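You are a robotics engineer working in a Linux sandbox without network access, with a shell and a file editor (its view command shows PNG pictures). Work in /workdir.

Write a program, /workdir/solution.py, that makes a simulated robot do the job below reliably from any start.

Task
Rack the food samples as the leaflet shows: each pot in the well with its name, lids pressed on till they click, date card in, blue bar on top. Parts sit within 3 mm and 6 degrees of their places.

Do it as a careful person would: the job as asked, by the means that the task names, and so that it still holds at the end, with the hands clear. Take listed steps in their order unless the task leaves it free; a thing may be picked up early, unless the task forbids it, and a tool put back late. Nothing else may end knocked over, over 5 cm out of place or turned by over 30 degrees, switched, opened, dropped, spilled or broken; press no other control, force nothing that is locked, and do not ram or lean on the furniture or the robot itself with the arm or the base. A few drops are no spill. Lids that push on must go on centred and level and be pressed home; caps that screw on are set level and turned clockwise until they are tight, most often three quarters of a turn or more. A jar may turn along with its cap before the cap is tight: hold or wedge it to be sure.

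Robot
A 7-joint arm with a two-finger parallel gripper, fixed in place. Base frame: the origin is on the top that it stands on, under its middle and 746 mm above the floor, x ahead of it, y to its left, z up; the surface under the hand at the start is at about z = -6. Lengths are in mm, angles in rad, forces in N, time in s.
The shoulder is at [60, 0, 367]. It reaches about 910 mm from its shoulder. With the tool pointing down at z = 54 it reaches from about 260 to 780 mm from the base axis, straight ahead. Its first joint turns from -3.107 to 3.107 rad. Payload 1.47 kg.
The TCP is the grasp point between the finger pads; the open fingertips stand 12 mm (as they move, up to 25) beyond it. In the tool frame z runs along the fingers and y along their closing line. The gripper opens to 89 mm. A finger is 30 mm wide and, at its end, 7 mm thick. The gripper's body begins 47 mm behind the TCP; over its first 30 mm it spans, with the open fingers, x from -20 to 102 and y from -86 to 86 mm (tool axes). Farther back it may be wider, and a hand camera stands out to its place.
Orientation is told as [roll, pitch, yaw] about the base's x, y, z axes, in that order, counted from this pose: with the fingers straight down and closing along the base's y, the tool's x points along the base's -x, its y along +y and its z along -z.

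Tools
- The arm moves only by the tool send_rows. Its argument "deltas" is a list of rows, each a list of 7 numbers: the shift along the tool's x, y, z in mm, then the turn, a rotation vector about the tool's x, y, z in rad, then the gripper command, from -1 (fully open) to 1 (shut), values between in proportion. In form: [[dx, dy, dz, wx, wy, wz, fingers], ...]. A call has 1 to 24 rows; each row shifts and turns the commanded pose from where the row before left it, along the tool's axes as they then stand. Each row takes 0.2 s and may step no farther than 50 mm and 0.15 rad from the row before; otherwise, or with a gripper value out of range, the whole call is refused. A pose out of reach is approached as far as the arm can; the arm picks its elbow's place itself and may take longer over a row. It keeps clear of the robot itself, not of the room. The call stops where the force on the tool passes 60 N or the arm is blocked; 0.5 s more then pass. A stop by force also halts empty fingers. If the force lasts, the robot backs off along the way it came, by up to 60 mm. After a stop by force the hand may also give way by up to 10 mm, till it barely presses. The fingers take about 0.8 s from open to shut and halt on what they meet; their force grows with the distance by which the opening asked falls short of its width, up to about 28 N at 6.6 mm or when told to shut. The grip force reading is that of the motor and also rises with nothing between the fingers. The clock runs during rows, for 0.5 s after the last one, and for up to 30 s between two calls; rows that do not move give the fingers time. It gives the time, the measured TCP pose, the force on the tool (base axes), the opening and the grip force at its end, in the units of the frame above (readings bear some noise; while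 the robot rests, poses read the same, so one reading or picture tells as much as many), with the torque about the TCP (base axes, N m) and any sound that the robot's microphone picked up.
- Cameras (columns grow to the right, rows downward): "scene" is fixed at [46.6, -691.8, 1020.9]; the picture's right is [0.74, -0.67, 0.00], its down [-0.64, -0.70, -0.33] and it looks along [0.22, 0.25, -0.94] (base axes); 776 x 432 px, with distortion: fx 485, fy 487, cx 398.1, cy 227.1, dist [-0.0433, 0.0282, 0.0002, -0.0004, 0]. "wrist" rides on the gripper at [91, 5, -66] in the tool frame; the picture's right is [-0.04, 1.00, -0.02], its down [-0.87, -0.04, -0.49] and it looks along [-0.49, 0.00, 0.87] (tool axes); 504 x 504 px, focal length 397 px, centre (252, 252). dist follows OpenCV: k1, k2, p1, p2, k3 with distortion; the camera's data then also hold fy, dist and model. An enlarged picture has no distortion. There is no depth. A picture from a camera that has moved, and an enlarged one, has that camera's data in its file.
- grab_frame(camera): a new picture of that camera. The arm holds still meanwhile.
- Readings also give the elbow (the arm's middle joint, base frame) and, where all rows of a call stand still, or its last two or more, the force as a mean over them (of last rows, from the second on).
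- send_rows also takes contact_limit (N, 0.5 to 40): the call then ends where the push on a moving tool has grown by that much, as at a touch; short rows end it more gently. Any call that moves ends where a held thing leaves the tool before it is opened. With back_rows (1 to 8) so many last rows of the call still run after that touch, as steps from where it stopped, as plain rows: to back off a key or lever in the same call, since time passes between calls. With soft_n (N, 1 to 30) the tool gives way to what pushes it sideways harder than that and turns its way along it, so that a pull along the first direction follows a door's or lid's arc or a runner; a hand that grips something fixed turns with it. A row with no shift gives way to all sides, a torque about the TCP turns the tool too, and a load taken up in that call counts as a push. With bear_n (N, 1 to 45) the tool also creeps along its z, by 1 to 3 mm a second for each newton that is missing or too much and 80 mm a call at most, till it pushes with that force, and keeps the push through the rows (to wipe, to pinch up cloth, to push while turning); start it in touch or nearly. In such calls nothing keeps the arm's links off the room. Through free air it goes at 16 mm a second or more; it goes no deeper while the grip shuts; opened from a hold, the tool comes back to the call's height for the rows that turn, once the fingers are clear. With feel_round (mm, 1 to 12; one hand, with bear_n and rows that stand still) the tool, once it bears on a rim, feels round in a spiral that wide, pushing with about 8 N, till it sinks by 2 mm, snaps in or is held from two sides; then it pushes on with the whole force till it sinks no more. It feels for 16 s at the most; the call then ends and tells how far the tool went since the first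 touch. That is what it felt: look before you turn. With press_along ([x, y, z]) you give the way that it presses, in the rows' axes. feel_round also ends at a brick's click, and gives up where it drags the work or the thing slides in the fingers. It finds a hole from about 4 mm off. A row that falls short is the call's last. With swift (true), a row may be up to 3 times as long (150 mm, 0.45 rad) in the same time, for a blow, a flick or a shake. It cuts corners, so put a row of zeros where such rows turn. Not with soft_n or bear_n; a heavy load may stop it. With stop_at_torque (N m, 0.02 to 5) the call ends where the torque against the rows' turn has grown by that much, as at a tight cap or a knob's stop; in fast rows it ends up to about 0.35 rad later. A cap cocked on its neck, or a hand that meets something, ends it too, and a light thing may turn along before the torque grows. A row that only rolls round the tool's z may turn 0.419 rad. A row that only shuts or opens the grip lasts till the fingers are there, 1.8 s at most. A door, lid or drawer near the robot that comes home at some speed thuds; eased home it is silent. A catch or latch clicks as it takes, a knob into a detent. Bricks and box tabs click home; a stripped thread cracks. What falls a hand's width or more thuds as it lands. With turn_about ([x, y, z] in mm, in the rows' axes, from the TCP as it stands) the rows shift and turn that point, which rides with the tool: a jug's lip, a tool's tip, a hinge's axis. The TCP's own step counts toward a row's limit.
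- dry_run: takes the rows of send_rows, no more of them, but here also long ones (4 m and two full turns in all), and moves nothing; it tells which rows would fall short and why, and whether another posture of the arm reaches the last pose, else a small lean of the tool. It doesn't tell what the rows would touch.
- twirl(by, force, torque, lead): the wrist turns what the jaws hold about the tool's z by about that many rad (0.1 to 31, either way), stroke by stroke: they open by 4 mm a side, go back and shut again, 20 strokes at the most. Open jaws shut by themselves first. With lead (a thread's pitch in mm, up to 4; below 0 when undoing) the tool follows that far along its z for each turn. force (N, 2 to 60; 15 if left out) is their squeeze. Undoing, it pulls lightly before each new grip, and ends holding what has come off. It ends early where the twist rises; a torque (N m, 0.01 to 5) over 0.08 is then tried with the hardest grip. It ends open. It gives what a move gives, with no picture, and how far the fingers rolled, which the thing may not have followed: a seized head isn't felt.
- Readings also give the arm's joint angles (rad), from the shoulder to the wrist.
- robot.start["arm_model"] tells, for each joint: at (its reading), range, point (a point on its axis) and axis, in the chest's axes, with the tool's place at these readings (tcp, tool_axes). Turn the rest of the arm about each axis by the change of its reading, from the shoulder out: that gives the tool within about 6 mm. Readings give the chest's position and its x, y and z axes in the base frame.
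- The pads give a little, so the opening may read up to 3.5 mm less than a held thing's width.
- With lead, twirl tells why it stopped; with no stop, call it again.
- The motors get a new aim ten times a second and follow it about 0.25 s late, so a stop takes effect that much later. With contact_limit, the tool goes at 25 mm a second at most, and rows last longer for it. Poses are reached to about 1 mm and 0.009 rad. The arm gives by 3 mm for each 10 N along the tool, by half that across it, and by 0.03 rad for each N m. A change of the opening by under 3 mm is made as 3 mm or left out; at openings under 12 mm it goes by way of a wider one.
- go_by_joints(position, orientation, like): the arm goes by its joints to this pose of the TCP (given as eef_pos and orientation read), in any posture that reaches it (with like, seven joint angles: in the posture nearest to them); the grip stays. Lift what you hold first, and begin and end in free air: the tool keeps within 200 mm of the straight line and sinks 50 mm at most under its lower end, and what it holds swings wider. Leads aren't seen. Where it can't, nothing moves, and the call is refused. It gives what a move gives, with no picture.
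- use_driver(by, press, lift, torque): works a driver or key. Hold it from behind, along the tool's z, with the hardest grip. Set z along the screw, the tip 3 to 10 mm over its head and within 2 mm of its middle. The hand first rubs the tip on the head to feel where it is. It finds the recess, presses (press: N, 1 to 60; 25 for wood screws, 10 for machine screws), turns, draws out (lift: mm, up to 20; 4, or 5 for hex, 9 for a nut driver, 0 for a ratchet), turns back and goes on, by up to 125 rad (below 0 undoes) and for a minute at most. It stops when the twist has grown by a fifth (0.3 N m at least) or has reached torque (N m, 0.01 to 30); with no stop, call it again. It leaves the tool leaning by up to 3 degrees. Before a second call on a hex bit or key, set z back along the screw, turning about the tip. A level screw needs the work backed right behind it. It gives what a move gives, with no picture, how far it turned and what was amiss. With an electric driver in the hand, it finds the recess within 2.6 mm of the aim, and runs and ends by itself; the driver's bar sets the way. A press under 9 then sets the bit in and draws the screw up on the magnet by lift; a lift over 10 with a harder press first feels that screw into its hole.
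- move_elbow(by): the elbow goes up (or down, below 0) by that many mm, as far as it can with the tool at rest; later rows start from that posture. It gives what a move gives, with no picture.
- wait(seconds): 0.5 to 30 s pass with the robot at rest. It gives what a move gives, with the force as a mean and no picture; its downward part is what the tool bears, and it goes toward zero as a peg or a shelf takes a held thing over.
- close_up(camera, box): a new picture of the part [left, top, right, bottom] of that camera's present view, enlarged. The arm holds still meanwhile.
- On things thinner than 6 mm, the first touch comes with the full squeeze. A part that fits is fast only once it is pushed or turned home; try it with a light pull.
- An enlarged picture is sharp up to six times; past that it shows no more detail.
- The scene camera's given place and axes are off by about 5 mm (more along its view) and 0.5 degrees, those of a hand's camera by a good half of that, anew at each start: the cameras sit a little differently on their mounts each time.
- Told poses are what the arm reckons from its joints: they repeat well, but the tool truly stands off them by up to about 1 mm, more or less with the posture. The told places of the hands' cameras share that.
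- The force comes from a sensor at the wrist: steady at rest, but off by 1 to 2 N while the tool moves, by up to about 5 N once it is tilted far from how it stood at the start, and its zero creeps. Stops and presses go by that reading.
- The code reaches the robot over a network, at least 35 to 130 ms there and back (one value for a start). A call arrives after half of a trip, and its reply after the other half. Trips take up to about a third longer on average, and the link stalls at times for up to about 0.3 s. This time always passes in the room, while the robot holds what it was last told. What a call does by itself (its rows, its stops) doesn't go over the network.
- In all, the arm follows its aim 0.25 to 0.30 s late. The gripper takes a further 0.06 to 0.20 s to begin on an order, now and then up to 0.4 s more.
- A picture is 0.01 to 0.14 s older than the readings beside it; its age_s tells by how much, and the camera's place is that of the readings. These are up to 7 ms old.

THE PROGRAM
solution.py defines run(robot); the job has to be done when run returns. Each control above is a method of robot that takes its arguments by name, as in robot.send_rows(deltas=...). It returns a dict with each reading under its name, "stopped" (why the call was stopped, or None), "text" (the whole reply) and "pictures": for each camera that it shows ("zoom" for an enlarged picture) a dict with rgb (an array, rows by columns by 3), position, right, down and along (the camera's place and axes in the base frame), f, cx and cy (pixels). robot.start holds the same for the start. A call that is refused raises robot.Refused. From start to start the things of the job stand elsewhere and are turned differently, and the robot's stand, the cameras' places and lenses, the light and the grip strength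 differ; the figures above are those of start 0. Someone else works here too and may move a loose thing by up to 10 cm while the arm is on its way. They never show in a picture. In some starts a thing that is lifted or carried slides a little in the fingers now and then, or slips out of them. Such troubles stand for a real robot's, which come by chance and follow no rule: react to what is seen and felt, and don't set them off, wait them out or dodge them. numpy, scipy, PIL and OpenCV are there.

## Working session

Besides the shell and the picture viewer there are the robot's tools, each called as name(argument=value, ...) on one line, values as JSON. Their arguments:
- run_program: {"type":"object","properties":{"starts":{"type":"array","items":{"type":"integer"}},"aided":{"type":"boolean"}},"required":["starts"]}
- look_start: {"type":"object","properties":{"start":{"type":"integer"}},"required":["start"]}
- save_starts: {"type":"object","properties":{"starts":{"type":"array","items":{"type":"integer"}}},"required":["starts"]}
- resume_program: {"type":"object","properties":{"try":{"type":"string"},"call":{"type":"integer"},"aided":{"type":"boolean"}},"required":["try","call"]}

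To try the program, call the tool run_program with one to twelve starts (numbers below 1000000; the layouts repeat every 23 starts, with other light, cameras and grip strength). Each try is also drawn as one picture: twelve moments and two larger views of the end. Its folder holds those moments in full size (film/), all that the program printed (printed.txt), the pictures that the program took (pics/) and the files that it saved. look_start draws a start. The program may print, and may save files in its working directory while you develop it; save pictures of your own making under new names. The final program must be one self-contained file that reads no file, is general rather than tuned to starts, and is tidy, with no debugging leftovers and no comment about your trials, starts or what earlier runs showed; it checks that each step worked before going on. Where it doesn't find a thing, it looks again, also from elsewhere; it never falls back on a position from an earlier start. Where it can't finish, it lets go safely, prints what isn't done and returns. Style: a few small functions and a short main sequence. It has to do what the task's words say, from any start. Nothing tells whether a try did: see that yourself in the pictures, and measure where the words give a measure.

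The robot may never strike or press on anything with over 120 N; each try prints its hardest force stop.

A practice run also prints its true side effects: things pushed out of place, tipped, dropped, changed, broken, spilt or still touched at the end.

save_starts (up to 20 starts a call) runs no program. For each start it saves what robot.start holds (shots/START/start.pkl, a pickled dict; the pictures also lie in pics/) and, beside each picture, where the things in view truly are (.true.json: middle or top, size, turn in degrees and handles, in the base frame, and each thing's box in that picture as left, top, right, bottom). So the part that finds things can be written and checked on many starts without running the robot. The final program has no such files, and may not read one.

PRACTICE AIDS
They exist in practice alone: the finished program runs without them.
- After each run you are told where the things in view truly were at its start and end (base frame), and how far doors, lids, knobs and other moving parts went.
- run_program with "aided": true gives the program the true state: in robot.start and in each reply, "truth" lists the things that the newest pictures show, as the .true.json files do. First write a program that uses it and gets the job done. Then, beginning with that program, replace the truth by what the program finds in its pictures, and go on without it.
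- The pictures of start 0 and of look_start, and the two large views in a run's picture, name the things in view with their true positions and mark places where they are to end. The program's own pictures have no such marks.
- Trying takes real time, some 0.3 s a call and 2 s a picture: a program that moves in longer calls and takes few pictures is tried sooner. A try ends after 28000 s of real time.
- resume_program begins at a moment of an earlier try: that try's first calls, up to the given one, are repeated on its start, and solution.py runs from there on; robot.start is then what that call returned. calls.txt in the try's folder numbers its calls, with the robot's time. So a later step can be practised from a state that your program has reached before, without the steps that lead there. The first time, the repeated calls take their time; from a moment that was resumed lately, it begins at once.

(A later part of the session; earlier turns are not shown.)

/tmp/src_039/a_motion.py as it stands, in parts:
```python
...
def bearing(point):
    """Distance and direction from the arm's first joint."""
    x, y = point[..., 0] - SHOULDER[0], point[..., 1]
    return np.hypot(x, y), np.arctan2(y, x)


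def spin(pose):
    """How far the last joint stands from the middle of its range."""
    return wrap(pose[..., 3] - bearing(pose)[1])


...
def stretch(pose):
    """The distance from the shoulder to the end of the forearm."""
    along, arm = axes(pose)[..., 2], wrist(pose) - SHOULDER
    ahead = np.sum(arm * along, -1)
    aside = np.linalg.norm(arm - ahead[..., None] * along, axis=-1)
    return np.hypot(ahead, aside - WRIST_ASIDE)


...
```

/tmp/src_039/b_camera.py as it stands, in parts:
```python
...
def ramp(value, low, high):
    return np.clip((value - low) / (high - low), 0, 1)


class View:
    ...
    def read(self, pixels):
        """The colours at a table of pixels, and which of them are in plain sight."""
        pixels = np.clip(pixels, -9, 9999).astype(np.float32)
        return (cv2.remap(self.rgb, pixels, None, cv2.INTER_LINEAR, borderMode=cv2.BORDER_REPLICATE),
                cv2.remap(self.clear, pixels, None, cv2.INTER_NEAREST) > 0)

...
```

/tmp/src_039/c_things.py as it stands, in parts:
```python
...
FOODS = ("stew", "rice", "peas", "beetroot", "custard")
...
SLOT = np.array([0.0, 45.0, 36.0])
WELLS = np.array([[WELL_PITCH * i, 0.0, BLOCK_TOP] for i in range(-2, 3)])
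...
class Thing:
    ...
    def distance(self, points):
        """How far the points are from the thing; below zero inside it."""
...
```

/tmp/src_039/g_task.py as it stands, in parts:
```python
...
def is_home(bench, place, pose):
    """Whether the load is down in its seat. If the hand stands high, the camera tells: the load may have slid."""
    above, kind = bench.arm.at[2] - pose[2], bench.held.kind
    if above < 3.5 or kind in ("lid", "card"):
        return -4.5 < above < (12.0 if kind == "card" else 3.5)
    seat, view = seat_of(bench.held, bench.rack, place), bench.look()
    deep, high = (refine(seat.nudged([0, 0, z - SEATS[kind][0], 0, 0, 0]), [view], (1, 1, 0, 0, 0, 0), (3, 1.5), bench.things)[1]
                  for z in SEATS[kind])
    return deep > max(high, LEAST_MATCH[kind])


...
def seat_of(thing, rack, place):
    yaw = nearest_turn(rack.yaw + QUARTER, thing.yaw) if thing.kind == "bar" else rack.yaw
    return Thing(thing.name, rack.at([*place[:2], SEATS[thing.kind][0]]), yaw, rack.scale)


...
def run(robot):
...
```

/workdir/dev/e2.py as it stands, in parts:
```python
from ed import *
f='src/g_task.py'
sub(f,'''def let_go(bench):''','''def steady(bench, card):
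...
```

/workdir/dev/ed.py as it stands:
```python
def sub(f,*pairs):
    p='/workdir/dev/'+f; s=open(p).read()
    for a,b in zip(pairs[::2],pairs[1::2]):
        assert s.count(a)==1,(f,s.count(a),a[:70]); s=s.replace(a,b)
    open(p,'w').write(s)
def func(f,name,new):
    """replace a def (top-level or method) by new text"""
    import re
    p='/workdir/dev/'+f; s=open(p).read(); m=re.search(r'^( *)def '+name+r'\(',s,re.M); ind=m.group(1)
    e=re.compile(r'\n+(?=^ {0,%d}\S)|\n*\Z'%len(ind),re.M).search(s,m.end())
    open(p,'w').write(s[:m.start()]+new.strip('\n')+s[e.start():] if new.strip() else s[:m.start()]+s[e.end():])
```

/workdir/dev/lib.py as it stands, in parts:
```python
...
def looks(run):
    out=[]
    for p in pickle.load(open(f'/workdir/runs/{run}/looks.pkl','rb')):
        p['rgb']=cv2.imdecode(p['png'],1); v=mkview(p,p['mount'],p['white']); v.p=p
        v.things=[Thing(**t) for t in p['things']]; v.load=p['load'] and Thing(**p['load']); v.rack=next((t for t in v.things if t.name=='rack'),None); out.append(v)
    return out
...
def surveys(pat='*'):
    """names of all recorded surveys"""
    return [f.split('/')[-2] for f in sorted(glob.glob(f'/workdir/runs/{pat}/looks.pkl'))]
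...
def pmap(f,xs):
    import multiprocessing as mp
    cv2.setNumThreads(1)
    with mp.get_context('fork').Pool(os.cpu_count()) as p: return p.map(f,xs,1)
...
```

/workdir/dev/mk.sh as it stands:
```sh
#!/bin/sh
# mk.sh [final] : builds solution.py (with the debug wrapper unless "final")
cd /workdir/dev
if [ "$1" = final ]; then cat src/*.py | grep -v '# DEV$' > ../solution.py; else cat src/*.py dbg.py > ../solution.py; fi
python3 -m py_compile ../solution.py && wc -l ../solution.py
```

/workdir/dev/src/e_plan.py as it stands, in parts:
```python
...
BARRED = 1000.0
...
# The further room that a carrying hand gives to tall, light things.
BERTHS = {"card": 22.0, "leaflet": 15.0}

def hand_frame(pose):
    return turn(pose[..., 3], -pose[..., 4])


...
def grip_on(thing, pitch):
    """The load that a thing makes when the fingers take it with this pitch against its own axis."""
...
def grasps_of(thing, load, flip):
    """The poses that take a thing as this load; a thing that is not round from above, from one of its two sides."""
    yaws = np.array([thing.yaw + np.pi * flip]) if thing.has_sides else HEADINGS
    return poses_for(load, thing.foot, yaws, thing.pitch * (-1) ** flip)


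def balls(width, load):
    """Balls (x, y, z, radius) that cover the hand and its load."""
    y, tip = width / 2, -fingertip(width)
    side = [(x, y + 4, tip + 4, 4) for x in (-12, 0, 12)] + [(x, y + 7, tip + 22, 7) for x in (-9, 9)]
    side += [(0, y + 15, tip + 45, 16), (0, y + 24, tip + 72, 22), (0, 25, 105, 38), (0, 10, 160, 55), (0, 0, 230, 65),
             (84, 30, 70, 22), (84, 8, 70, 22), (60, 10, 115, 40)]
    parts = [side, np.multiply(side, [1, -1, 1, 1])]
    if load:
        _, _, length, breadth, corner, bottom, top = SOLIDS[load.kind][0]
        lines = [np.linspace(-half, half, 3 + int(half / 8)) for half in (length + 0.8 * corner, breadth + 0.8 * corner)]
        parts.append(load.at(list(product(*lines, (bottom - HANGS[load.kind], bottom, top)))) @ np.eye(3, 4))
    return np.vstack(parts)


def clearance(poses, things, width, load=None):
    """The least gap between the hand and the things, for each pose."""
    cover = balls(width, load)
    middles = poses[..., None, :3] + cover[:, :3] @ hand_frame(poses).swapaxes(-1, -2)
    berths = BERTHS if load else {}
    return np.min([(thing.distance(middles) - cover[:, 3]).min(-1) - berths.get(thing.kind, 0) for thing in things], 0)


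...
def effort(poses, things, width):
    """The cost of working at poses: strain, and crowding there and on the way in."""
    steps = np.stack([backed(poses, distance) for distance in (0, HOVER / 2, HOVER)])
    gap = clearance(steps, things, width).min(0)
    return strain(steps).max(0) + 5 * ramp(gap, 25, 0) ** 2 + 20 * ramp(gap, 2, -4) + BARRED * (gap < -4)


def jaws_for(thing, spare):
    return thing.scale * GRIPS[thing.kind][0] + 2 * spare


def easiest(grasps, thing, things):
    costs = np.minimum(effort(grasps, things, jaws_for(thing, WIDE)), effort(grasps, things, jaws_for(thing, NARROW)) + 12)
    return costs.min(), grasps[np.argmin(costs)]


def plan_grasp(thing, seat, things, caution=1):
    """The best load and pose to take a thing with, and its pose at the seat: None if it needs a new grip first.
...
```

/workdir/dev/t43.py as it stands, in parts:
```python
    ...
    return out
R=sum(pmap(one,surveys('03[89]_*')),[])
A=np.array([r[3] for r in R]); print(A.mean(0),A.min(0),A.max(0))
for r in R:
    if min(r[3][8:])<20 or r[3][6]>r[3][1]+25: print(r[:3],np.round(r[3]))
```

View /workdir/dev/m.png

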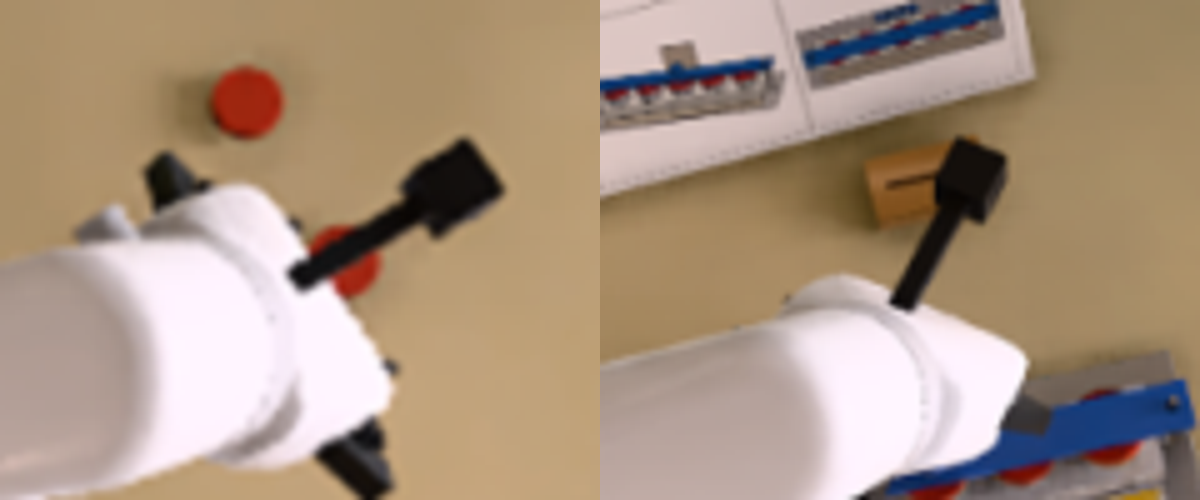

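```bash
cd /workdir/dev; python3 - <<'E'
from ed import *
sub('src/e_plan.py','''(0, 25, 105, 38), (0, 10, 160, 55), (0, 0, 230, 65),
             (84, 30, 70, 22), (84, 8, 70, 22), (60, 10, 115, 40)]''','''(0, 20, 66, 22), (0, 28, 105, 42), (0, 10, 160, 55),
             (0, 0, 230, 65), (92, 5, 78, 27), (56, 0, 85, 24)]''','{"card": 22.0, "leaflet": 15.0}','{"card": 12.0, "leaflet": 8.0}')
E
sed -i 's/{"card": 22.0, "leaflet": 15.0}/{"card": 12.0, "leaflet": 8.0}/; s/min(r\[3\]\[8:\])<20/min(r[3][8:])<15/' t43.py; python3 t43.py; cat t_plan.py | head -30
```

```text
[ 50.95  94.59   9.57  79.14 106.77  53.09  96.82  10.18  81.06 107.97] [32.18 72.65  6.    9.59 10.31 32.18 72.65  6.   17.9  14.91] [ 99.86 155.    39.   262.66 231.47 116.53 165.    41.   262.66 231.47]
('038_start110', 49, 'lid') [ 66. 111.  22.  13.  46.  80. 141.  25.  22.  60.]
('038_start116', 35, 'custard') [ 49.  83.  12.  12.  50.  68. 145.  15.  22.  50.]
('038_start120', 62, 'lid') [ 84. 104.  36.  11.  42. 101. 141.  38.  22.  49.]
('038_start121', 29, 'beetroot') [ 47.  95.  10.  14.  84.  67. 159.  13.  24.  84.]
('039_start126', 31, 'beetroot') [ 58. 117.  11.  15.  12.  81. 161.  17.  22.  21.]
('039_start133', 55, 'lid') [ 65. 111.  22.  10.  46.  80. 141.  25.  22.  59.]
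('039_start133', 60, 'lid') [ 72. 100.  39.  10.  67.  99. 151.  41.  23.  76.]
('039_start134', 29, 'beetroot') [ 61.  92.  10.  19.  15.  70. 106.  12.  22.  15.]
from lib import *
from lay import layout
def scene(L):
    th=layout(L); g=lambda n:[t for t in th if n in t['name']]
    rk=g('rack')[0]; s=rk['size'][0]/344; z=rk['foot_top_z'][0]
    mk=lambda n,t,dy=0:Thing(n,np.r_[t['centre'][:2],z],np.radians(t.get('yaw',0))+dy,s)
    rack=mk('rack',rk).nudged([0,2,0,0,0,0]); lf=mk('leaflet',g('leaf')[0]).nudged([0,-97*s,0,0,0,-LEAFLET_LEAN])
    pots=[mk(f,g(f)[0]) for f in FOODS if g(f)]; lids=[mk('lid',t) for t in g('lid')][:5]
    st=mk('stand',(g('stand')+g('date'))[0]); card=mk('card',(g('stand')+g('date'))[0]).nudged([0,0,4,0,0,0]); bar=mk('bar',g('bar')[0]); bar.yaw=rack.yaw+np.pi/2+wrap(2*(bar.yaw-rack.yaw))/2
    return rack,[ROBOT,rack,lf,st]+pots+lids+[card,bar]
if __name__=='__main__':
  for L in map(int,sys.argv[1:]):
    rack,things=scene(L); out=[]; n=0; t0=time.time()
    for t in things[4:]:
        if t.kind=='pot': p=WELLS[FOODS.index(t.name)]-23*UP
        elif t.kind=='lid': p=WELLS[n]+23*UP; n+=1
        else: p={'card':[0,45,10],'bar':[0,0,69]}[t.kind]
        seat=Thing(t.name,rack.at(p),rack.yaw+(np.pi/2 if t.kind=='bar' else 0),rack.scale)
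        things.remove(t)
        try:
            load,gr,po=plan_grasp(t,seat,things); e=effort(gr[None],things,jaws_for(t,11))[0]; e2=0 if po is None else strain(po)
            if load.pitch or e>3 or e2>3: out.append(f"{t.name[:4]} r{bearing(gr)[0]:.0f} p{load.pitch} sp{spin(gr):.1f} st{stretch(gr):.0f} gap{clearance(gr,things,jaws_for(t,11)):.0f} e{e:.0f}"+(' RE' if po is None else f' >{stretch(po):.0f}'))
        except Trouble as x: out.append(str(x).upper())
        things.append(seat)
    print(L,round(time.time()-t0,1),' | '.join(out))
```

```bash
cd /workdir/dev
cat > t44.py <<'E'
from lib import *
import lib,re
new=lib.balls
src=open('/tmp/src_039/e_plan.py').read(); ns=dict(lib.__dict__); exec(src[src.index('def balls'):src.index('def clearance')],ns); old=ns['balls']
def one(run):
    P=pickle.load(open(f'/workdir/runs/{run}/looks.pkl','rb'))
    p=next(p for p in P if len(p['things'])>15); out=[]
    things=[Thing(**t) for t in p['things']]; rack=[t for t in things if t.name=='rack'][0]
    order=[t for f in (*FOODS,'lid','card','bar') for t in things if t.name==f]
    for t,pl in zip(order,[*WELLS,*WELLS,SLOT,WELLS[2]]):
        seat=seat_of(t,rack,pl); things.remove(t); r=[]
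        for b in (old,new):
            lib.balls=b
            try:
                load,g,po=plan_grasp(t,seat,things); r.append((round(g[4],1),round(spin(g),1),round(clearance(g,things,jaws_for(t,11))),po is None))
            except Trouble: r.append('NOWAY')
        if r[1]=='NOWAY' or r[1][2]<4 or r[0][0]!=r[1][0] or r[0][3]!=r[1][3]: out.append(f"{t.name} r{bearing(t.foot)[0]:.0f} "+' -> '.join(' '.join(map(str,x)) for x in r))
        things.append(seat)
    return f"{run[9:]} L{int(run[9:])%23} "+' | '.join(out) if out else ''
for l in pmap(one,surveys('03[89]_*')):
    if l: print(l)
E
python3 t44.py
```

```text
114 L22 custard r846 1.0 -0.4 7 True -> 0.9 -0.4 -6 True
117 L2 stew r155 -0.8 -0.6 8 True -> -0.7 -0.3 15 True
118 L3 custard r178 -0.6 -0.6 24 True -> -0.5 -0.4 20 True
114 L22 custard r846 1.0 -0.4 7 True -> 0.9 -0.4 -6 True
134 L19 custard r142 -0.7 0.5 13 True -> -0.6 0.0 10 True
135 L20 stew r201 -0.4 -0.4 11 True -> -0.5 -0.4 12 True
```

```bash
cd /workdir/dev; cat > t45.py <<'E'
from lib import *
for run in ('039_start114','034_start91'):
    P=pickle.load(open(f'/workdir/runs/{run}/looks.pkl','rb'))
    p=next(p for p in P if len(p['things'])>15)
    things=[Thing(**t) for t in p['things']]; rack=[t for t in things if t.name=='rack'][0]
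    t=[t for t in things if t.name=='custard'][0]; things=[u for u in things if u.kind!='pot']
    print([(u.name,u.foot.round(),round(u.yaw,2)) for u in things if u.name=='leaflet'],t.foot)
    for pitch in (0.6,0.7,0.8,0.9,1.0,1.1):
        load=grip_on(t,pitch); c,g=easiest(grasps_of(t,load,0),t,things); o=[]
        for sp in (11,4):
            B=balls(jaws_for(t,sp),None); M=g[:3]+B[:,:3]@hand_frame(g).T
            d,u,k=min(((u.distance(M)-B[:,3]).min(),u.name,np.argmin(u.distance(M)-B[:,3])) for u in things); o+=[round(d),u,B[k].round()]
        print(pitch,round(c),round(g[3],2),round(stretch(g)),*o)
E
python3 t45.py
```

```text
[('leaflet', array([ 538., -321.,   -9.]), np.float64(3.33))] [ 847.98 -306.79   -9.36]
0.6 1004 -1.57 738 30 leaflet [  0. -48.  26.  16.] 34 leaflet [  0. -41.  23.  16.]
0.7 1004 -1.57 736 32 leaflet [  0. -48.  26.  16.] 36 leaflet [  0. -41.  23.  16.]
0.8 1004 -1.31 696 22 leaflet [  0. -48.  26.  16.] 28 leaflet [  0. -41.  23.  16.]
0.9 31 -0.79 639 -6 leaflet [  0. -57.  53.  22.] -1 leaflet [  0. -50.  50.  22.]
1.0 34 -0.79 636 -6 leaflet [  0. -57.  53.  22.] -2 leaflet [  0. -50.  50.  22.]
1.1 1004 -1.57 743 38 leaflet [  0. -48.  26.  16.] 41 leaflet [  0. -41.  23.  16.]
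[('leaflet', array([ 538., -318.,  -10.]), np.float64(3.33))] [ 848.39 -304.54   -9.98]
0.6 1004 -1.57 738 30 leaflet [  0. -48.  26.  16.] 34 leaflet [  0. -41.  23.  16.]
0.7 1004 -1.57 737 32 leaflet [  0. -48.  26.  16.] 36 leaflet [  0. -41.  23.  16.]
0.8 1004 -1.31 696 22 leaflet [  0. -48.  26.  16.] 28 leaflet [  0. -41.  23.  16.]
0.9 31 -0.79 639 -6 leaflet [  0. -57.  53.  22.] -1 leaflet [  0. -50.  50.  22.]
1.0 34 -0.79 636 -6 leaflet [  0. -57.  53.  22.] -2 leaflet [  0. -50.  50.  22.]
1.1 1004 -1.57 743 38 leaflet [  0. -48.  26.  16.] 41 leaflet [  0. -41.  23.  16.]
```

```bash
cd /workdir/dev; python3 - <<'E'
from ed import *
sub('src/e_plan.py','(0, y + 24, tip + 72, 22)','(0, y + 22, tip + 71, 20)','20 * ramp(gap, 2, -4) + BARRED * (gap < -4)','33 * ramp(gap, 2, -8) + BARRED * (gap < -8)','{"card": 12.0, "leaflet": 8.0}','{"card": 14.0, "leaflet": 8.0}')
E
python3 t44.py; grep -E "^bring lid" -A70 ../runs/039_start135/log.txt | grep -E "load lid|above|feel_round|home|seated lid" | sed -E 's/\.0\b//g; s/^ +//' | cut -c1-110 | head -40
```

```text
114 L22 custard r846 1.0 -0.4 7 True -> 0.9 -0.4 -3 True
117 L2 stew r155 -0.8 -0.6 8 True -> -0.7 -0.3 15 True
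118 L3 custard r178 -0.6 -0.6 24 True -> -0.5 -0.4 20 True
114 L22 custard r846 1.0 -0.4 7 True -> 0.9 -0.4 -3 True
134 L19 custard r142 -0.7 0.5 13 True -> -0.6 0.0 13 True
135 L20 stew r201 -0.4 -0.4 11 True -> -0.5 -0.4 12 True
-> load lid [1.7 -0.2 -23.5] err[1.5 -0.3 0.8] tilt 0.3/0 true 0
-> above 10.5
is_home
-> home False 10.5
-> above 1.5
is_home
-> home True 1.5
shows_seated lid
-> seated lid [-1.6 -0.1] 0.98 
-> load lid [1.5 -0.4 -23.4] err[0.1 -0.8 -0] tilt 0.2/0 true 0
-> above 1.1
is_home
-> home True 1.1
shows_seated lid
-> seated lid [0.3 0.6] 0.86 
-> load lid [0.4 0 -23.6] err[0.5 0.3 -0.1] tilt -0.1/0 true 0
-> above 9.5
is_home
-> home False 9.5
-> above 8.6
is_home
-> home False 8.6
#264 send 3 {'bear_n': 6, 'feel_round': 4} t441 [439.2 -37.3 82.1] [-0.01 0.01 2.32] F[5 0 5] w51.2/16 q[-0.1 
is_home
-> home True 1.6
shows_seated lid
-> seated lid [-2.3 -1.4] 0.89 
-> above 0.9
-> load lid [1.6 -0 -22.7] err[1.5 -0.7 0.5] tilt 0.2/0 true 0
-> above 10.3
is_home
-> home False 10.3
-> above 9.7
-> load lid [0.6 -0.2 -23.3] err[-0.1 -0.5 -0.3] tilt 0.3/0 true 0
-> above 1.5
is_home
-> home True 1.5
shows_seated lid
-> seated lid [-0.5 0.9] 0.95 
```

```bash
cd /workdir/dev; python3 - <<'E'
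from ed import *
sub('src/g_task.py','''    if above < 3.5 or kind in ("lid", "card"):
        return -4.5 < above < (12.0 if kind == "card" else 3.5)
''','''    limit = 12.0 if kind in ("pot", "card") else 3.5
    if above < limit or kind in ("lid", "card"):
        return -4.5 < above < limit
''')
E
cat > t46.py <<'E'
"""things that moved while they were not the target"""
import glob,re,sys,numpy as np
for d in sorted(sum((glob.glob('../runs/'+p) for p in sys.argv[1:]),[])):
    cur='survey'; out=[]; done=set(); taken=False
    for l in open(d+'/log.txt'):
        if l.startswith('bring'): done.add(cur); cur=l.split()[1]; taken=False
        if l.startswith('take'): taken=True
        m=re.match(r'\s+moved (.*?) (\[.*?\]) (\[.*?\]) tilt (\S+)',l)
        if m:
            n=m.group(1); a,b=np.array(eval(m.group(2))),np.array(eval(m.group(3)))
            key={'date card':'card','keeper bar':'bar','card stand':'stand','sample rack':'rack'}.get(n,n.split()[0])
            if (key==cur and taken) or key in done or key=='card' and np.linalg.norm(b-a)<8: continue
            out.append(f"{key}@{cur} {(b-a).round().astype(int).tolist()}")
    if out: print(d[8:11],d[17:],f'L{int(d[17:])%23}',' | '.join(out).replace(', ',' '))
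E
python3 t46.py '029_*' '03[4-9]_*' 2>&1 | cut -c1-200
```

```text
029 80 L11 pot@lid [-3 -2 -1]
029 84 L15 stand@lid [171 270 0] | card@lid [173 273 0]
029 86 L17 stand@lid [-2 3 0]
034 90 L21 card@lid [24 91 0] | stand@lid [21 89 0]
034 91 L22 card@custard [-38 -11 0] | stand@custard [-38 -9 0]
034 98 L6 pot@lid [-1 3 0]
034 99 L7 pot@lid [-3 1 -2]
Traceback (most recent call last):
  File "/workdir/dev/t46.py", line 5, in <module>
    for l in open(d+'/log.txt'):
             ~~~~^^^^^^^^^^^^^^
FileNotFoundError: [Errno 2] No such file or directory: '../runs/035_start94/log.txt'
```

```bash
cd /workdir/dev; grep -n "limit = 12" src/g_task.py; python3 t46.py '03[6-9]_*' 2>&1 | cut -c1-200; ls ../runs | grep -E "^0(2[5-9]|3[0-3])" | tr '\n' ' '
```

```text
126:    limit = 12.0 if kind in ("pot", "card") else 3.5
036 104 L12 card@lid [-18 0 0] | stand@lid [-17 -6 0]
036 98 L6 beetroot@beetroot [9 91 0]
036 99 L7 pot@lid [-3 0 -2]
037 103 L11 custard@custard [69 -2 0]
037 108 L16 stew@stew [68 -4 0]
037 109 L17 card@lid [-14 22 0] | stand@lid [-19 18 0]
037 110 L18 pot@lid [1 3 0]
037 113 L21 card@lid [20 80 0] | stand@lid [17 78 0] | card@lid [19 112 0] | stand@lid [22 117 0]
038 110 L18 peas@peas [-92 36 0] | pot@lid [-1 -3 -2]
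038 114 L22 card@custard [-46 -2 0] | stand@custard [-47 -2 0]
038 120 L5 beetroot@beetroot [51 32 0]
039 114 L22 card@custard [-49 -6 0] | stand@custard [-48 -4 0] | pot@lid [-3 1 -2] | pot@lid [-3 1 -2]
039 126 L11 pot@lid [-3 -2 -1] | pot@lid [-3 -2 -1]
039 127 L12 rack@stew [1 -3 0] | card@lid [-29 -9 0] | stand@lid [-28 -9 0]
039 132 L17 pot@lid [-3 0 -1] | pot@lid [-3 0 -1]
039 134 L19 pot@lid [-3 1 -2] | pot@lid [-3 1 -2]
025_start10 025_start11 025_start12 025_start13 025_start14 025_start17 025_start19 025_start20 025_start6 025_start8 026_start19 026_start20 026_start27 026_start33 026_start35 026_start38 026_start41 026_start53 026_start67 026_start72 027_start41 028_start41 029_start41 029_start72 029_start80 029_start81 029_start82 029_start83 029_start84 029_start85 029_start86 029_start87 029_start88 029_start89 030_start80 031_start80 032_start80 033_start80 
```

```bash
cd /workdir/dev; ./mk.sh && python3 smoke.py | tail -3
```

```text
1577 ../solution.py
smoke done
```

run_program(starts=[136,137,140,141,143,144,149,150,153,155,156,157], aided=true)

```text
start 136: the program ran to its end; ended at 250 s after 156 calls; force stops 0; side effects: none; picture: runs/040_start136/film.png
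truly, at the start (base frame, mm): sample rack middle [141.0, -383.0, 41.0], turned -95.0 degrees; stew sample pot middle [304.0, -363.0, 25.0], turned 144.0 degrees; rice sample pot middle [-32.0, -338.0, 25.0], turned -26.0 degrees; beetroot sample pot middle [153.0, 24.0, 25.0], turned 83.0 degrees; custard sample pot middle [306.0, -244.0, 25.0], turned 88.0 degrees; date card middle [282.0, -516.0, 55.0], turned -116.0 degrees; keeper bar middle [38.0, -354.0, 13.0], turned -92.0 degrees; pot lid middle [-90.0, -530.0, 5.0], turned 101.0 degrees; pot lid middle [154.0, -624.0, 5.0], turned 57.0 degrees; pot lid middle [-47.0, -687.0, 5.0], turned 87.0 degrees; pot lid middle [126.0, -710.0, 5.0], turned -144.0 degrees; pot lid middle [52.0, -596.0, 5.0], turned -63.0 degrees; card stand middle [284.0, -517.0, 10.0], turned -116.0 degrees
truly, at the end (base frame, mm): sample rack middle [141.0, -383.0, 41.0], turned -95.0 degrees; stew sample pot middle [153.0, -273.0, 36.0], turned 108.0 degrees; rice sample pot middle [148.0, -329.0, 36.0], turned -60.0 degrees; peas sample pot middle [143.0, -384.0, 36.0], turned -84.0 degrees; beetroot sample pot middle [-53.0, -329.0, 25.0], turned -33.0 degrees; custard sample pot middle [306.0, -244.0, 25.0], turned 88.0 degrees; date card middle [282.0, -516.0, 55.0], turned -116.0 degrees; keeper bar middle [38.0, -354.0, 13.0], turned -92.0 degrees; pot lid middle [-90.0, -530.0, 5.0], turned 101.0 degrees; pot lid middle [154.0, -624.0, 5.0], turned 57.0 degrees; pot lid middle [-47.0, -687.0, 5.0], turned 87.0 degrees; pot lid middle [126.0, -710.0, 5.0], turned -144.0 degrees; pot lid middle [52.0, -596.0, 5.0], turned -63.0 degrees; card stand middle [284.0, -517.0, 10.0], turned -116.0 degrees
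Stopped: the hand did not arrive (out of reach). Not done: pots, lids, date card, bar.

start 137: the program ran to its end; ended at 764 s after 475 calls; force stops 0; side effects: none; picture: runs/040_start137/film.png
truly, at the start (base frame, mm): sample rack middle [558.0, -162.0, 38.0], turned -180.0 degrees; stew sample pot middle [828.0, 4.0, 20.0], turned -167.0 degrees; rice sample pot middle [609.0, -269.0, 20.0], turned 152.0 degrees; peas sample pot middle [721.0, 76.0, 20.0], turned -11.0 degrees; beetroot sample pot middle [830.0, -143.0, 20.0], turned -114.0 degrees; custard sample pot middle [848.0, -306.0, 20.0], turned 135.0 degrees; date card middle [443.0, -298.0, 53.0], turned -170.0 degrees; keeper bar middle [493.0, -24.0, 7.0], turned -164.0 degrees; pot lid middle [413.0, 56.0, -2.0], turned -111.0 degrees; pot lid middle [276.0, 52.0, -2.0], turned -32.0 degrees; pot lid middle [266.0, -142.0, -2.0], turned 6.0 degrees; pot lid middle [196.0, -147.0, -2.0], turned 166.0 degrees; card stand middle [443.0, -296.0, 3.0], turned -170.0 degrees; leaflet middle [557.0, -422.0, 132.0], turned -169.0 degrees
truly, at the end (base frame, mm): sample rack middle [558.0, -162.0, 38.0], turned -180.0 degrees; stew sample pot middle [680.0, -164.0, 32.0], turned -166.0 degrees; peas sample pot middle [557.0, -164.0, 32.0], turned -11.0 degrees; beetroot sample pot middle [496.0, -163.0, 32.0], turned -165.0 degrees; custard sample pot middle [434.0, -164.0, 32.0], turned -75.0 degrees; date card middle [557.0, -212.0, 61.0], turned -180.0 degrees; keeper bar middle [558.0, -164.0, 81.0], turned -180.0 degrees; pot lid middle [680.0, -164.0, 57.0], turned -128.0 degrees; pot lid middle [618.0, -162.0, 57.0], turned -35.0 degrees; pot lid middle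 [496.0, -163.0, 57.0], turned -13.0 degrees; pot lid middle [434.0, -164.0, 57.0], turned 50.0 degrees; pot lid middle [557.0, -164.0, 57.0], turned 61.0 degrees; leaflet middle [557.0, -422.0, 132.0], turned -169.0 degrees; card stand middle [443.0, -296.0, 3.0], turned -170.0 degrees

start 140: the program ran to its end; ended at 663 s after 427 calls; force stops 0; side effects: none; picture: runs/040_start140/film.png
truly, at the start (base frame, mm): sample rack middle [202.0, -401.0, 40.0], turned -92.0 degrees; stew sample pot middle [75.0, -154.0, 23.0], turned -6.0 degrees; rice sample pot middle [345.0, -162.0, 23.0], turned 45.0 degrees; peas sample pot middle [315.0, -300.0, 23.0], turned -69.0 degrees; beetroot sample pot middle [108.0, -248.0, 23.0], turned -74.0 degrees; custard sample pot middle [201.0, -103.0, 23.0], turned -81.0 degrees; date card middle [321.0, -550.0, 55.0], turned -94.0 degrees; keeper bar middle [11.0, -497.0, 10.0], turned -106.0 degrees; pot lid middle [280.0, -643.0, 1.0], turned -123.0 degrees; pot lid middle [147.0, -764.0, 1.0], turned 53.0 degrees; pot lid middle [54.0, -625.0, 1.0], turned 96.0 degrees; pot lid middle [346.0, -720.0, 1.0], turned -61.0 degrees; pot lid middle [343.0, -391.0, 1.0], turned 61.0 degrees; leaflet middle [501.0, -297.0, 131.0], turned -98.0 degrees
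truly, at the end (base frame, mm): sample rack middle [202.0, -401.0, 40.0], turned -92.0 degrees; stew sample pot middle [209.0, -282.0, 34.0], turned -67.0 degrees; rice sample pot middle [206.0, -342.0, 34.0], turned -2.0 degrees; peas sample pot middle [204.0, -402.0, 34.0], turned -115.0 degrees; beetroot sample pot middle [202.0, -462.0, 34.0], turned -125.0 degrees; custard sample pot middle [199.0, -522.0, 34.0], turned -172.0 degrees; date card middle [251.0, -402.0, 62.0], turned -92.0 degrees; keeper bar middle [205.0, -402.0, 82.0], turned -92.0 degrees; pot lid middle [202.0, -462.0, 59.0], turned -125.0 degrees; pot lid middle [206.0, -342.0, 59.0], turned 50.0 degrees; pot lid middle [209.0, -282.0, 59.0], turned 50.0 degrees; pot lid middle [204.0, -402.0, 59.0], turned 57.0 degrees; pot lid middle [199.0, -522.0, 59.0], turned 134.0 degrees; leaflet middle [501.0, -297.0, 131.0], turned -98.0 degrees; card stand middle [319.0, -550.0, 6.0], turned -94.0 degrees

start 141: the program ran to its end; ended at 614 s after 413 calls; force stops 0; side effects: none; picture: runs/040_start141/film.png
truly, at the start (base frame, mm): sample rack middle [456.0, -108.0, 39.0], turned -46.0 degrees; stew sample pot middle [447.0, 88.0, 22.0], turned -95.0 degrees; rice sample pot middle [260.0, 178.0, 22.0], turned 22.0 degrees; peas sample pot middle [223.0, -158.0, 22.0], turned 110.0 degrees; beetroot sample pot middle [329.0, 150.0, 22.0], turned 142.0 degrees; custard sample pot middle [236.0, -22.0, 22.0], turned -62.0 degrees; date card middle [621.0, -94.0, 53.0], turned -40.0 degrees; keeper bar middle [396.0, -187.0, 9.0], turned -45.0 degrees; pot lid middle [311.0, -211.0, 0.0], turned 97.0 degrees; pot lid middle [341.0, -335.0, 0.0], turned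 78.0 degrees; pot lid middle [515.0, -366.0, 0.0], turned -150.0 degrees; pot lid middle [681.0, -372.0, 0.0], turned 87.0 degrees; pot lid middle [604.0, -424.0, 0.0], turned -155.0 degrees
truly, at the end (base frame, mm): sample rack middle [456.0, -108.0, 39.0], turned -46.0 degrees; stew sample pot middle [375.0, -21.0, 33.0], turned -122.0 degrees; rice sample pot middle [417.0, -64.0, 33.0], turned -25.0 degrees; peas sample pot middle [457.0, -107.0, 33.0], turned 113.0 degrees; beetroot sample pot middle [498.0, -149.0, 33.0], turned 65.0 degrees; custard sample pot middle [541.0, -192.0, 33.0], turned -62.0 degrees; date card middle [491.0, -74.0, 61.0], turned -46.0 degrees; keeper bar middle [458.0, -107.0, 81.0], turned -46.0 degrees; pot lid middle [541.0, -192.0, 58.0], turned 35.0 degrees; pot lid middle [417.0, -64.0, 58.0], turned 76.0 degrees; pot lid middle [375.0, -21.0, 58.0], turned -136.0 degrees; pot lid middle [457.0, -107.0, 58.0], turned 70.0 degrees; pot lid middle [498.0, -149.0, 58.0], turned -156.0 degrees; leaflet middle [647.0, 106.0, 129.0], turned -46.0 degrees; card stand middle [623.0, -92.0, 5.0], turned -40.0 degrees

start 143: the program ran to its end; ended at 693 s after 452 calls; force stops 0; side effects: none; picture: runs/040_start143/film.png
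truly, at the start (base frame, mm): sample rack middle [401.0, 309.0, 45.0], turned 0.0 degrees; stew sample pot middle [76.0, 441.0, 28.0], turned 107.0 degrees; rice sample pot middle [262.0, 126.0, 28.0], turned -66.0 degrees; peas sample pot middle [7.0, 400.0, 28.0], turned -22.0 degrees; beetroot sample pot middle [156.0, 400.0, 28.0], turned 92.0 degrees; custard sample pot middle [68.0, 256.0, 28.0], turned -39.0 degrees; date card middle [467.0, 441.0, 61.0], turned 4.0 degrees; keeper bar middle [419.0, 207.0, 14.0], turned 2.0 degrees; pot lid middle [656.0, 277.0, 5.0], turned 21.0 degrees; pot lid middle [793.0, 384.0, 5.0], turned 36.0 degrees; pot lid middle [660.0, 412.0, 5.0], turned -68.0 degrees; pot lid middle [395.0, 58.0, 5.0], turned -109.0 degrees; pot lid middle [673.0, 71.0, 5.0], turned -150.0 degrees
truly, at the end (base frame, mm): sample rack middle [402.0, 309.0, 45.0], turned 0.0 degrees; date card middle [401.0, 360.0, 69.0], turned 1.0 degrees; keeper bar middle [402.0, 311.0, 90.0], turned 1.0 degrees; pot lid middle [402.0, 310.0, 65.0], turned 5.0 degrees; pot lid middle [340.0, 311.0, 65.0], turned -8.0 degrees; pot lid middle [278.0, 311.0, 65.0], turned -99.0 degrees; pot lid middle [526.0, 311.0, 65.0], turned -124.0 degrees; pot lid middle [463.0, 311.0, 65.0], turned -150.0 degrees; card stand middle [468.0, 438.0, 10.0], turned 4.0 degrees; leaflet middle [332.0, 612.0, 141.0], turned 4.0 degrees

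start 144: the program ran to its end; ended at 648 s after 428 calls; force stops 0; side effects: none; picture: runs/040_start144/film.png
truly, at the start (base frame, mm): sample rack middle [237.0, -252.0, 44.0], turned -96.0 degrees; stew sample pot middle [426.0, -89.0, 28.0], turned 170.0 degrees; rice sample pot middle [478.0, -8.0, 28.0], turned 13.0 degrees; peas sample pot middle [424.0, 86.0, 28.0], turned -63.0 degrees; beetroot sample pot middle [179.0, 42.0, 28.0], turned -109.0 degrees; custard sample pot middle [291.0, 267.0, 28.0], turned -128.0 degrees; date card middle [346.0, -331.0, 59.0], turned -84.0 degrees; keeper bar middle [131.0, -202.0, 15.0], turned -104.0 degrees; pot lid middle [81.0, -449.0, 6.0], turned -81.0 degrees; pot lid middle [151.0, -478.0, 6.0], turned 0.0 degrees; pot lid middle [-10.0, -569.0, 6.0], turned -121.0 degrees; pot lid middle [51.0, -266.0, 6.0], turned 68.0 degrees; pot lid middle [340.0, -465.0, 6.0], turned 144.0 degrees; leaflet middle [544.0, -320.0, 134.0], turned -105.0 degrees; card stand middle [343.0, -332.0, 12.0], turned -84.0 degrees
truly, at the end (base frame, mm): sample rack middle [237.0, -252.0, 44.0], turned -96.0 degrees; stew sample pot middle [252.0, -135.0, 39.0], turned 59.0 degrees; rice sample pot middle [245.0, -194.0, 39.0], turned -85.0 degrees; peas sample pot middle [238.0, -252.0, 39.0], turned -174.0 degrees; beetroot sample pot middle [232.0, -309.0, 39.0], turned 139.0 degrees; custard sample pot middle [226.0, -368.0, 39.0], turned 74.0 degrees; date card middle [285.0, -257.0, 66.0], turned -96.0 degrees; keeper bar middle [239.0, -252.0, 86.0], turned -97.0 degrees; pot lid middle [238.0, -252.0, 63.0], turned -133.0 degrees; pot lid middle [232.0, -309.0, 63.0], turned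 -20.0 degrees; pot lid middle [252.0, -135.0, 63.0], turned -127.0 degrees; pot lid middle [226.0, -368.0, 63.0], turned -14.0 degrees; pot lid middle [245.0, -194.0, 63.0], turned 106.0 degrees; card stand middle [343.0, -332.0, 12.0], turned -84.0 degrees; leaflet middle [544.0, -320.0, 134.0], turned -105.0 degrees

start 149: the program ran to its end; ended at 590 s after 382 calls; force stops 0; side effects: none; picture: runs/040_start149/film.png
truly, at the start (base frame, mm): sample rack middle [448.0, 224.0, 38.0], turned 0.0 degrees; stew sample pot middle [231.0, 325.0, 21.0], turned 95.0 degrees; rice sample pot middle [218.0, 66.0, 21.0], turned 12.0 degrees; peas sample pot middle [76.0, 330.0, 21.0], turned 17.0 degrees; beetroot sample pot middle [112.0, 473.0, 21.0], turned -145.0 degrees; custard sample pot middle [345.0, 360.0, 21.0], turned 143.0 degrees; date card middle [495.0, 338.0, 54.0], turned 15.0 degrees; keeper bar middle [456.0, 115.0, 8.0], turned -5.0 degrees; pot lid middle [398.0, 13.0, -1.0], turned 139.0 degrees; pot lid middle [553.0, 1.0, -1.0], turned -138.0 degrees; pot lid middle [766.0, 54.0, -1.0], turned 124.0 degrees; pot lid middle [714.0, 248.0, -1.0], turned 158.0 degrees; pot lid middle [697.0, 78.0, -1.0], turned -124.0 degrees; leaflet middle [453.0, 511.0, 130.0], turned -8.0 degrees; card stand middle [495.0, 335.0, 5.0], turned 15.0 degrees
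truly, at the end (base frame, mm): sample rack middle [448.0, 224.0, 38.0], turned 0.0 degrees; stew sample pot middle [329.0, 227.0, 33.0], turned 39.0 degrees; rice sample pot middle [388.0, 228.0, 33.0], turned 11.0 degrees; peas sample pot middle [448.0, 226.0, 33.0], turned -74.0 degrees; beetroot sample pot middle [509.0, 226.0, 33.0], turned 124.0 degrees; custard sample pot middle [568.0, 225.0, 33.0], turned 107.0 degrees; date card middle [448.0, 273.0, 61.0], turned -1.0 degrees; keeper bar middle [449.0, 226.0, 81.0], turned 0.0 degrees; pot lid middle [509.0, 226.0, 58.0], turned 138.0 degrees; pot lid middle [568.0, 225.0, 58.0], turned -139.0 degrees; pot lid middle [388.0, 228.0, 58.0], turned 123.0 degrees; pot lid middle [329.0, 227.0, 58.0], turned 143.0 degrees; pot lid middle [448.0, 226.0, 58.0], turned -124.0 degrees; card stand middle [495.0, 335.0, 5.0], turned 15.0 degrees; leaflet middle [453.0, 511.0, 130.0], turned -8.0 degrees

start 150: the program ran to its end; ended at 584 s after 399 calls; force stops 0; side effects: none; picture: runs/040_start150/film.png
truly, at the start (base frame, mm): sample rack middle [294.0, 318.0, 41.0], turned -1.0 degrees; rice sample pot middle [198.0, 451.0, 25.0], turned 133.0 degrees; peas sample pot middle [89.0, 424.0, 25.0], turned 167.0 degrees; beetroot sample pot middle [302.0, 77.0, 25.0], turned 88.0 degrees; custard sample pot middle [-66.0, 367.0, 25.0], turned -116.0 degrees; date card middle [358.0, 517.0, 54.0], turned 14.0 degrees; keeper bar middle [255.0, 193.0, 14.0], turned 14.0 degrees; pot lid middle [586.0, 272.0, 6.0], turned 141.0 degrees; pot lid middle [694.0, 245.0, 6.0], turned -151.0 degrees; pot lid middle [600.0, 187.0, 6.0], turned -68.0 degrees; pot lid middle [662.0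, 357.0, 6.0], turned -161.0 degrees; pot lid middle [496.0, 540.0, 6.0], turned -41.0 degrees; card stand middle [357.0, 520.0, 11.0], turned 14.0 degrees
truly, at the end (base frame, mm): sample rack middle [294.0, 318.0, 41.0], turned -1.0 degrees; date card middle [293.0, 361.0, 61.0], turned 0.0 degrees; keeper bar middle [294.0, 319.0, 79.0], turned -1.0 degrees; pot lid middle [347.0, 318.0, 58.0], turned 79.0 degrees; pot lid middle [186.0, 320.0, 58.0], turned -166.0 degrees; pot lid middle [401.0, 318.0, 58.0], turned -83.0 degrees; pot lid middle [239.0, 319.0, 58.0], turned 168.0 degrees; pot lid middle [294.0, 319.0, 58.0], turned -86.0 degrees; card stand middle [357.0, 520.0, 11.0], turned 14.0 degrees; leaflet middle [210.0, 645.0, 123.0], turned 4.0 degrees

start 153: the program ran to its end; ended at 635 s after 408 calls; force stops 0; side effects: none; picture: runs/040_start153/film.png
truly, at the start (base frame, mm): sample rack middle [516.0, 282.0, 41.0], turned -121.0 degrees; stew sample pot middle [295.0, 287.0, 25.0], turned 45.0 degrees; rice sample pot middle [636.0, 247.0, 25.0], turned -176.0 degrees; peas sample pot middle [314.0, 460.0, 25.0], turned 96.0 degrees; beetroot sample pot middle [807.0, 401.0, 25.0], turned -8.0 degrees; custard sample pot middle [691.0, 503.0, 25.0], turned 134.0 degrees; date card middle [541.0, 64.0, 56.0], turned -103.0 degrees; keeper bar middle [411.0, 291.0, 13.0], turned -119.0 degrees; pot lid middle [320.0, 93.0, 4.0], turned -50.0 degrees; pot lid middle [331.0, -41.0, 4.0], turned 26.0 degrees; pot lid middle [429.0, -102.0, 4.0], turned -49.0 degrees; pot lid middle [184.0, 269.0, 4.0], turned 0.0 degrees; pot lid middle [402.0, 35.0, 4.0], turned -43.0 degrees; card stand middle [544.0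, 63.0, 10.0], turned -103.0 degrees
truly, at the end (base frame, mm): sample rack middle [516.0, 282.0, 41.0], turned -121.0 degrees; stew sample pot middle [575.0, 379.0, 36.0], turned 60.0 degrees; peas sample pot middle [517.0, 280.0, 36.0], turned 96.0 degrees; custard sample pot middle [459.0, 182.0, 36.0], turned 163.0 degrees; date card middle [557.0, 259.0, 63.0], turned -121.0 degrees; keeper bar middle [517.0, 281.0, 82.0], turned -121.0 degrees; pot lid middle [545.0, 330.0, 60.0], turned -50.0 degrees; pot lid middle [459.0, 182.0, 60.0], turned 106.0 degrees; pot lid middle [487.0, 232.0, 60.0], turned 25.0 degrees; pot lid middle [575.0, 379.0, 60.0], turned -1.0 degrees; pot lid middle [517.0, 280.0, 60.0], turned -14.0 degrees; card stand middle [544.0, 63.0, 10.0], turned -103.0 degrees; leaflet middle [719.0, 59.0, 128.0], turned -120.0 degrees

start 155: the program ran to its end; ended at 671 s after 420 calls; force stops 0; side effects: none; picture: runs/040_start155/film.png
truly, at the start (base frame, mm): sample rack middle [468.0, 57.0, 32.0], turned -34.0 degrees; stew sample pot middle [88.0, 273.0, 17.0], turned -129.0 degrees; rice sample pot middle [196.0, -69.0, 17.0], turned -2.0 degrees; peas sample pot middle [266.0, 36.0, 17.0], turned -57.0 degrees; beetroot sample pot middle [240.0, 228.0, 17.0], turned -84.0 degrees; custard sample pot middle [347.0, 301.0, 17.0], turned 122.0 degrees; date card middle [580.0, 200.0, 46.0], turned -49.0 degrees; keeper bar middle [425.0, -83.0, 5.0], turned -34.0 degrees; pot lid middle [681.0, -253.0, -3.0], turned 164.0 degrees; pot lid middle [793.0, -194.0, -3.0], turned -61.0 degrees; pot lid middle [661.0, -53.0, -3.0], turned 119.0 degrees; pot lid middle [741.0, 94.0, -3.0], turned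 -141.0 degrees; pot lid middle [709.0, -130.0, -3.0], turned 155.0 degrees; leaflet middle [595.0, 358.0, 116.0], turned -30.0 degrees; card stand middle [582.0, 202.0, 2.0], turned -49.0 degrees
truly, at the end (base frame, mm): sample rack middle [468.0, 56.0, 32.0], turned -34.0 degrees; date card middle [493.0, 93.0, 53.0], turned -34.0 degrees; keeper bar middle [469.0, 58.0, 71.0], turned -34.0 degrees; pot lid middle [560.0, -1.0, 50.0], turned 150.0 degrees; pot lid middle [468.0, 58.0, 50.0], turned -80.0 degrees; pot lid middle [514.0, 28.0, 50.0], turned 100.0 degrees; pot lid middle [378.0, 120.0, 50.0], turned 170.0 degrees; pot lid middle [423.0, 87.0, 50.0], turned 129.0 degrees; card stand middle [582.0, 202.0, 2.0], turned -49.0 degrees; leaflet middle [595.0, 358.0, 116.0], turned -30.0 degrees

start 156: the program ran to its end; ended at 806 s after 466 calls; force stops 0; side effects: sample card stand tipped; picture: runs/040_start156/film.png
truly, at the start (base frame, mm): sample rack middle [359.0, 291.0, 45.0], turned -98.0 degrees; stew sample pot middle [159.0, 392.0, 27.0], turned -52.0 degrees; rice sample pot middle [223.0, 503.0, 27.0], turned 63.0 degrees; peas sample pot middle [390.0, 725.0, 27.0], turned 124.0 degrees; beetroot sample pot middle [540.0, 485.0, 27.0], turned -12.0 degrees; custard sample pot middle [429.0, 562.0, 27.0], turned 179.0 degrees; date card middle [443.0, 100.0, 60.0], turned -110.0 degrees; keeper bar middle [241.0, 212.0, 14.0], turned -101.0 degrees; pot lid middle [159.0, 6.0, 5.0], turned -97.0 degrees; pot lid middle [324.0, -93.0, 5.0], turned -140.0 degrees; pot lid middle [474.0, 282.0, 5.0], turned 39.0 degrees; pot lid middle [338.0, 62.0, 5.0], turned -152.0 degrees; pot lid middle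 [128.0, 325.0, 5.0], turned -130.0 degrees; leaflet middle [661.0, 285.0, 138.0], turned -101.0 degrees; card stand middle [446.0, 99.0, 11.0], turned -110.0 degrees
truly, at the end (base frame, mm): sample rack middle [359.0, 291.0, 45.0], turned -98.0 degrees; stew sample pot middle [376.0, 411.0, 39.0], turned -42.0 degrees; rice sample pot middle [370.0, 351.0, 39.0], turned 69.0 degrees; peas sample pot middle [360.0, 291.0, 39.0], turned 146.0 degrees; beetroot sample pot middle [353.0, 230.0, 39.0], turned 26.0 degrees; custard sample pot middle [346.0, 170.0, 39.0], turned -159.0 degrees; date card middle [449.0, 94.0, 15.0], turned -90.0 degrees; keeper bar middle [241.0, 212.0, 14.0], turned -101.0 degrees; pot lid middle [353.0, 230.0, 64.0], turned 165.0 degrees; pot lid middle [370.0, 351.0, 64.0], turned -43.0 degrees; pot lid middle [346.0, 170.0, 64.0], turned 106.0 degrees; pot lid middle [360.0, 291.0, 64.0], turned 20.0 degrees; pot lid middle [376.0, 411.0, 64.0], turned -118.0 degrees
Stopped: the card was not found. Not done: date card, bar.

start 157: the program ran to its end; ended at 639 s after 416 calls; force stops 0; side effects: none; picture: runs/040_start157/film.png
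truly, at the start (base frame, mm): sample rack middle [400.0, -133.0, 39.0], turned -47.0 degrees; stew sample pot middle [272.0, 211.0, 21.0], turned 149.0 degrees; peas sample pot middle [167.0, -197.0, 21.0], turned -99.0 degrees; beetroot sample pot middle [494.0, -19.0, 21.0], turned -52.0 degrees; custard sample pot middle [199.0, 31.0, 21.0], turned 47.0 degrees; date card middle [570.0, -151.0, 54.0], turned -32.0 degrees; keeper bar middle [323.0, -249.0, 8.0], turned -43.0 degrees; pot lid middle [682.0, -421.0, -1.0], turned 138.0 degrees; pot lid middle [263.0, -429.0, -1.0], turned -115.0 degrees; pot lid middle [742.0, -285.0, -1.0], turned -139.0 degrees; pot lid middle [370.0, -436.0, -1.0], turned -108.0 degrees; pot lid middle [592.0, -329.0, -1.0], turned 158.0 degrees
truly, at the end (base frame, mm): sample rack middle [400.0, -133.0, 39.0], turned -47.0 degrees; stew sample pot middle [316.0, -41.0, 33.0], turned 56.0 degrees; date card middle [436.0, -98.0, 62.0], turned -47.0 degrees; keeper bar middle [401.0, -132.0, 82.0], turned -47.0 degrees; pot lid middle [485.0, -222.0, 58.0], turned 121.0 degrees; pot lid middle [316.0, -41.0, 58.0], turned -101.0 degrees; pot lid middle [443.0, -176.0, 58.0], turned -142.0 degrees; pot lid middle [359.0, -88.0, 58.0], turned -95.0 degrees; pot lid middle [401.0, -133.0, 58.0], turned 142.0 degrees; card stand middle [572.0, -149.0, 4.0], turned -32.0 degrees; leaflet middle [656.0, 18.0, 133.0], turned -49.0 degrees
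```

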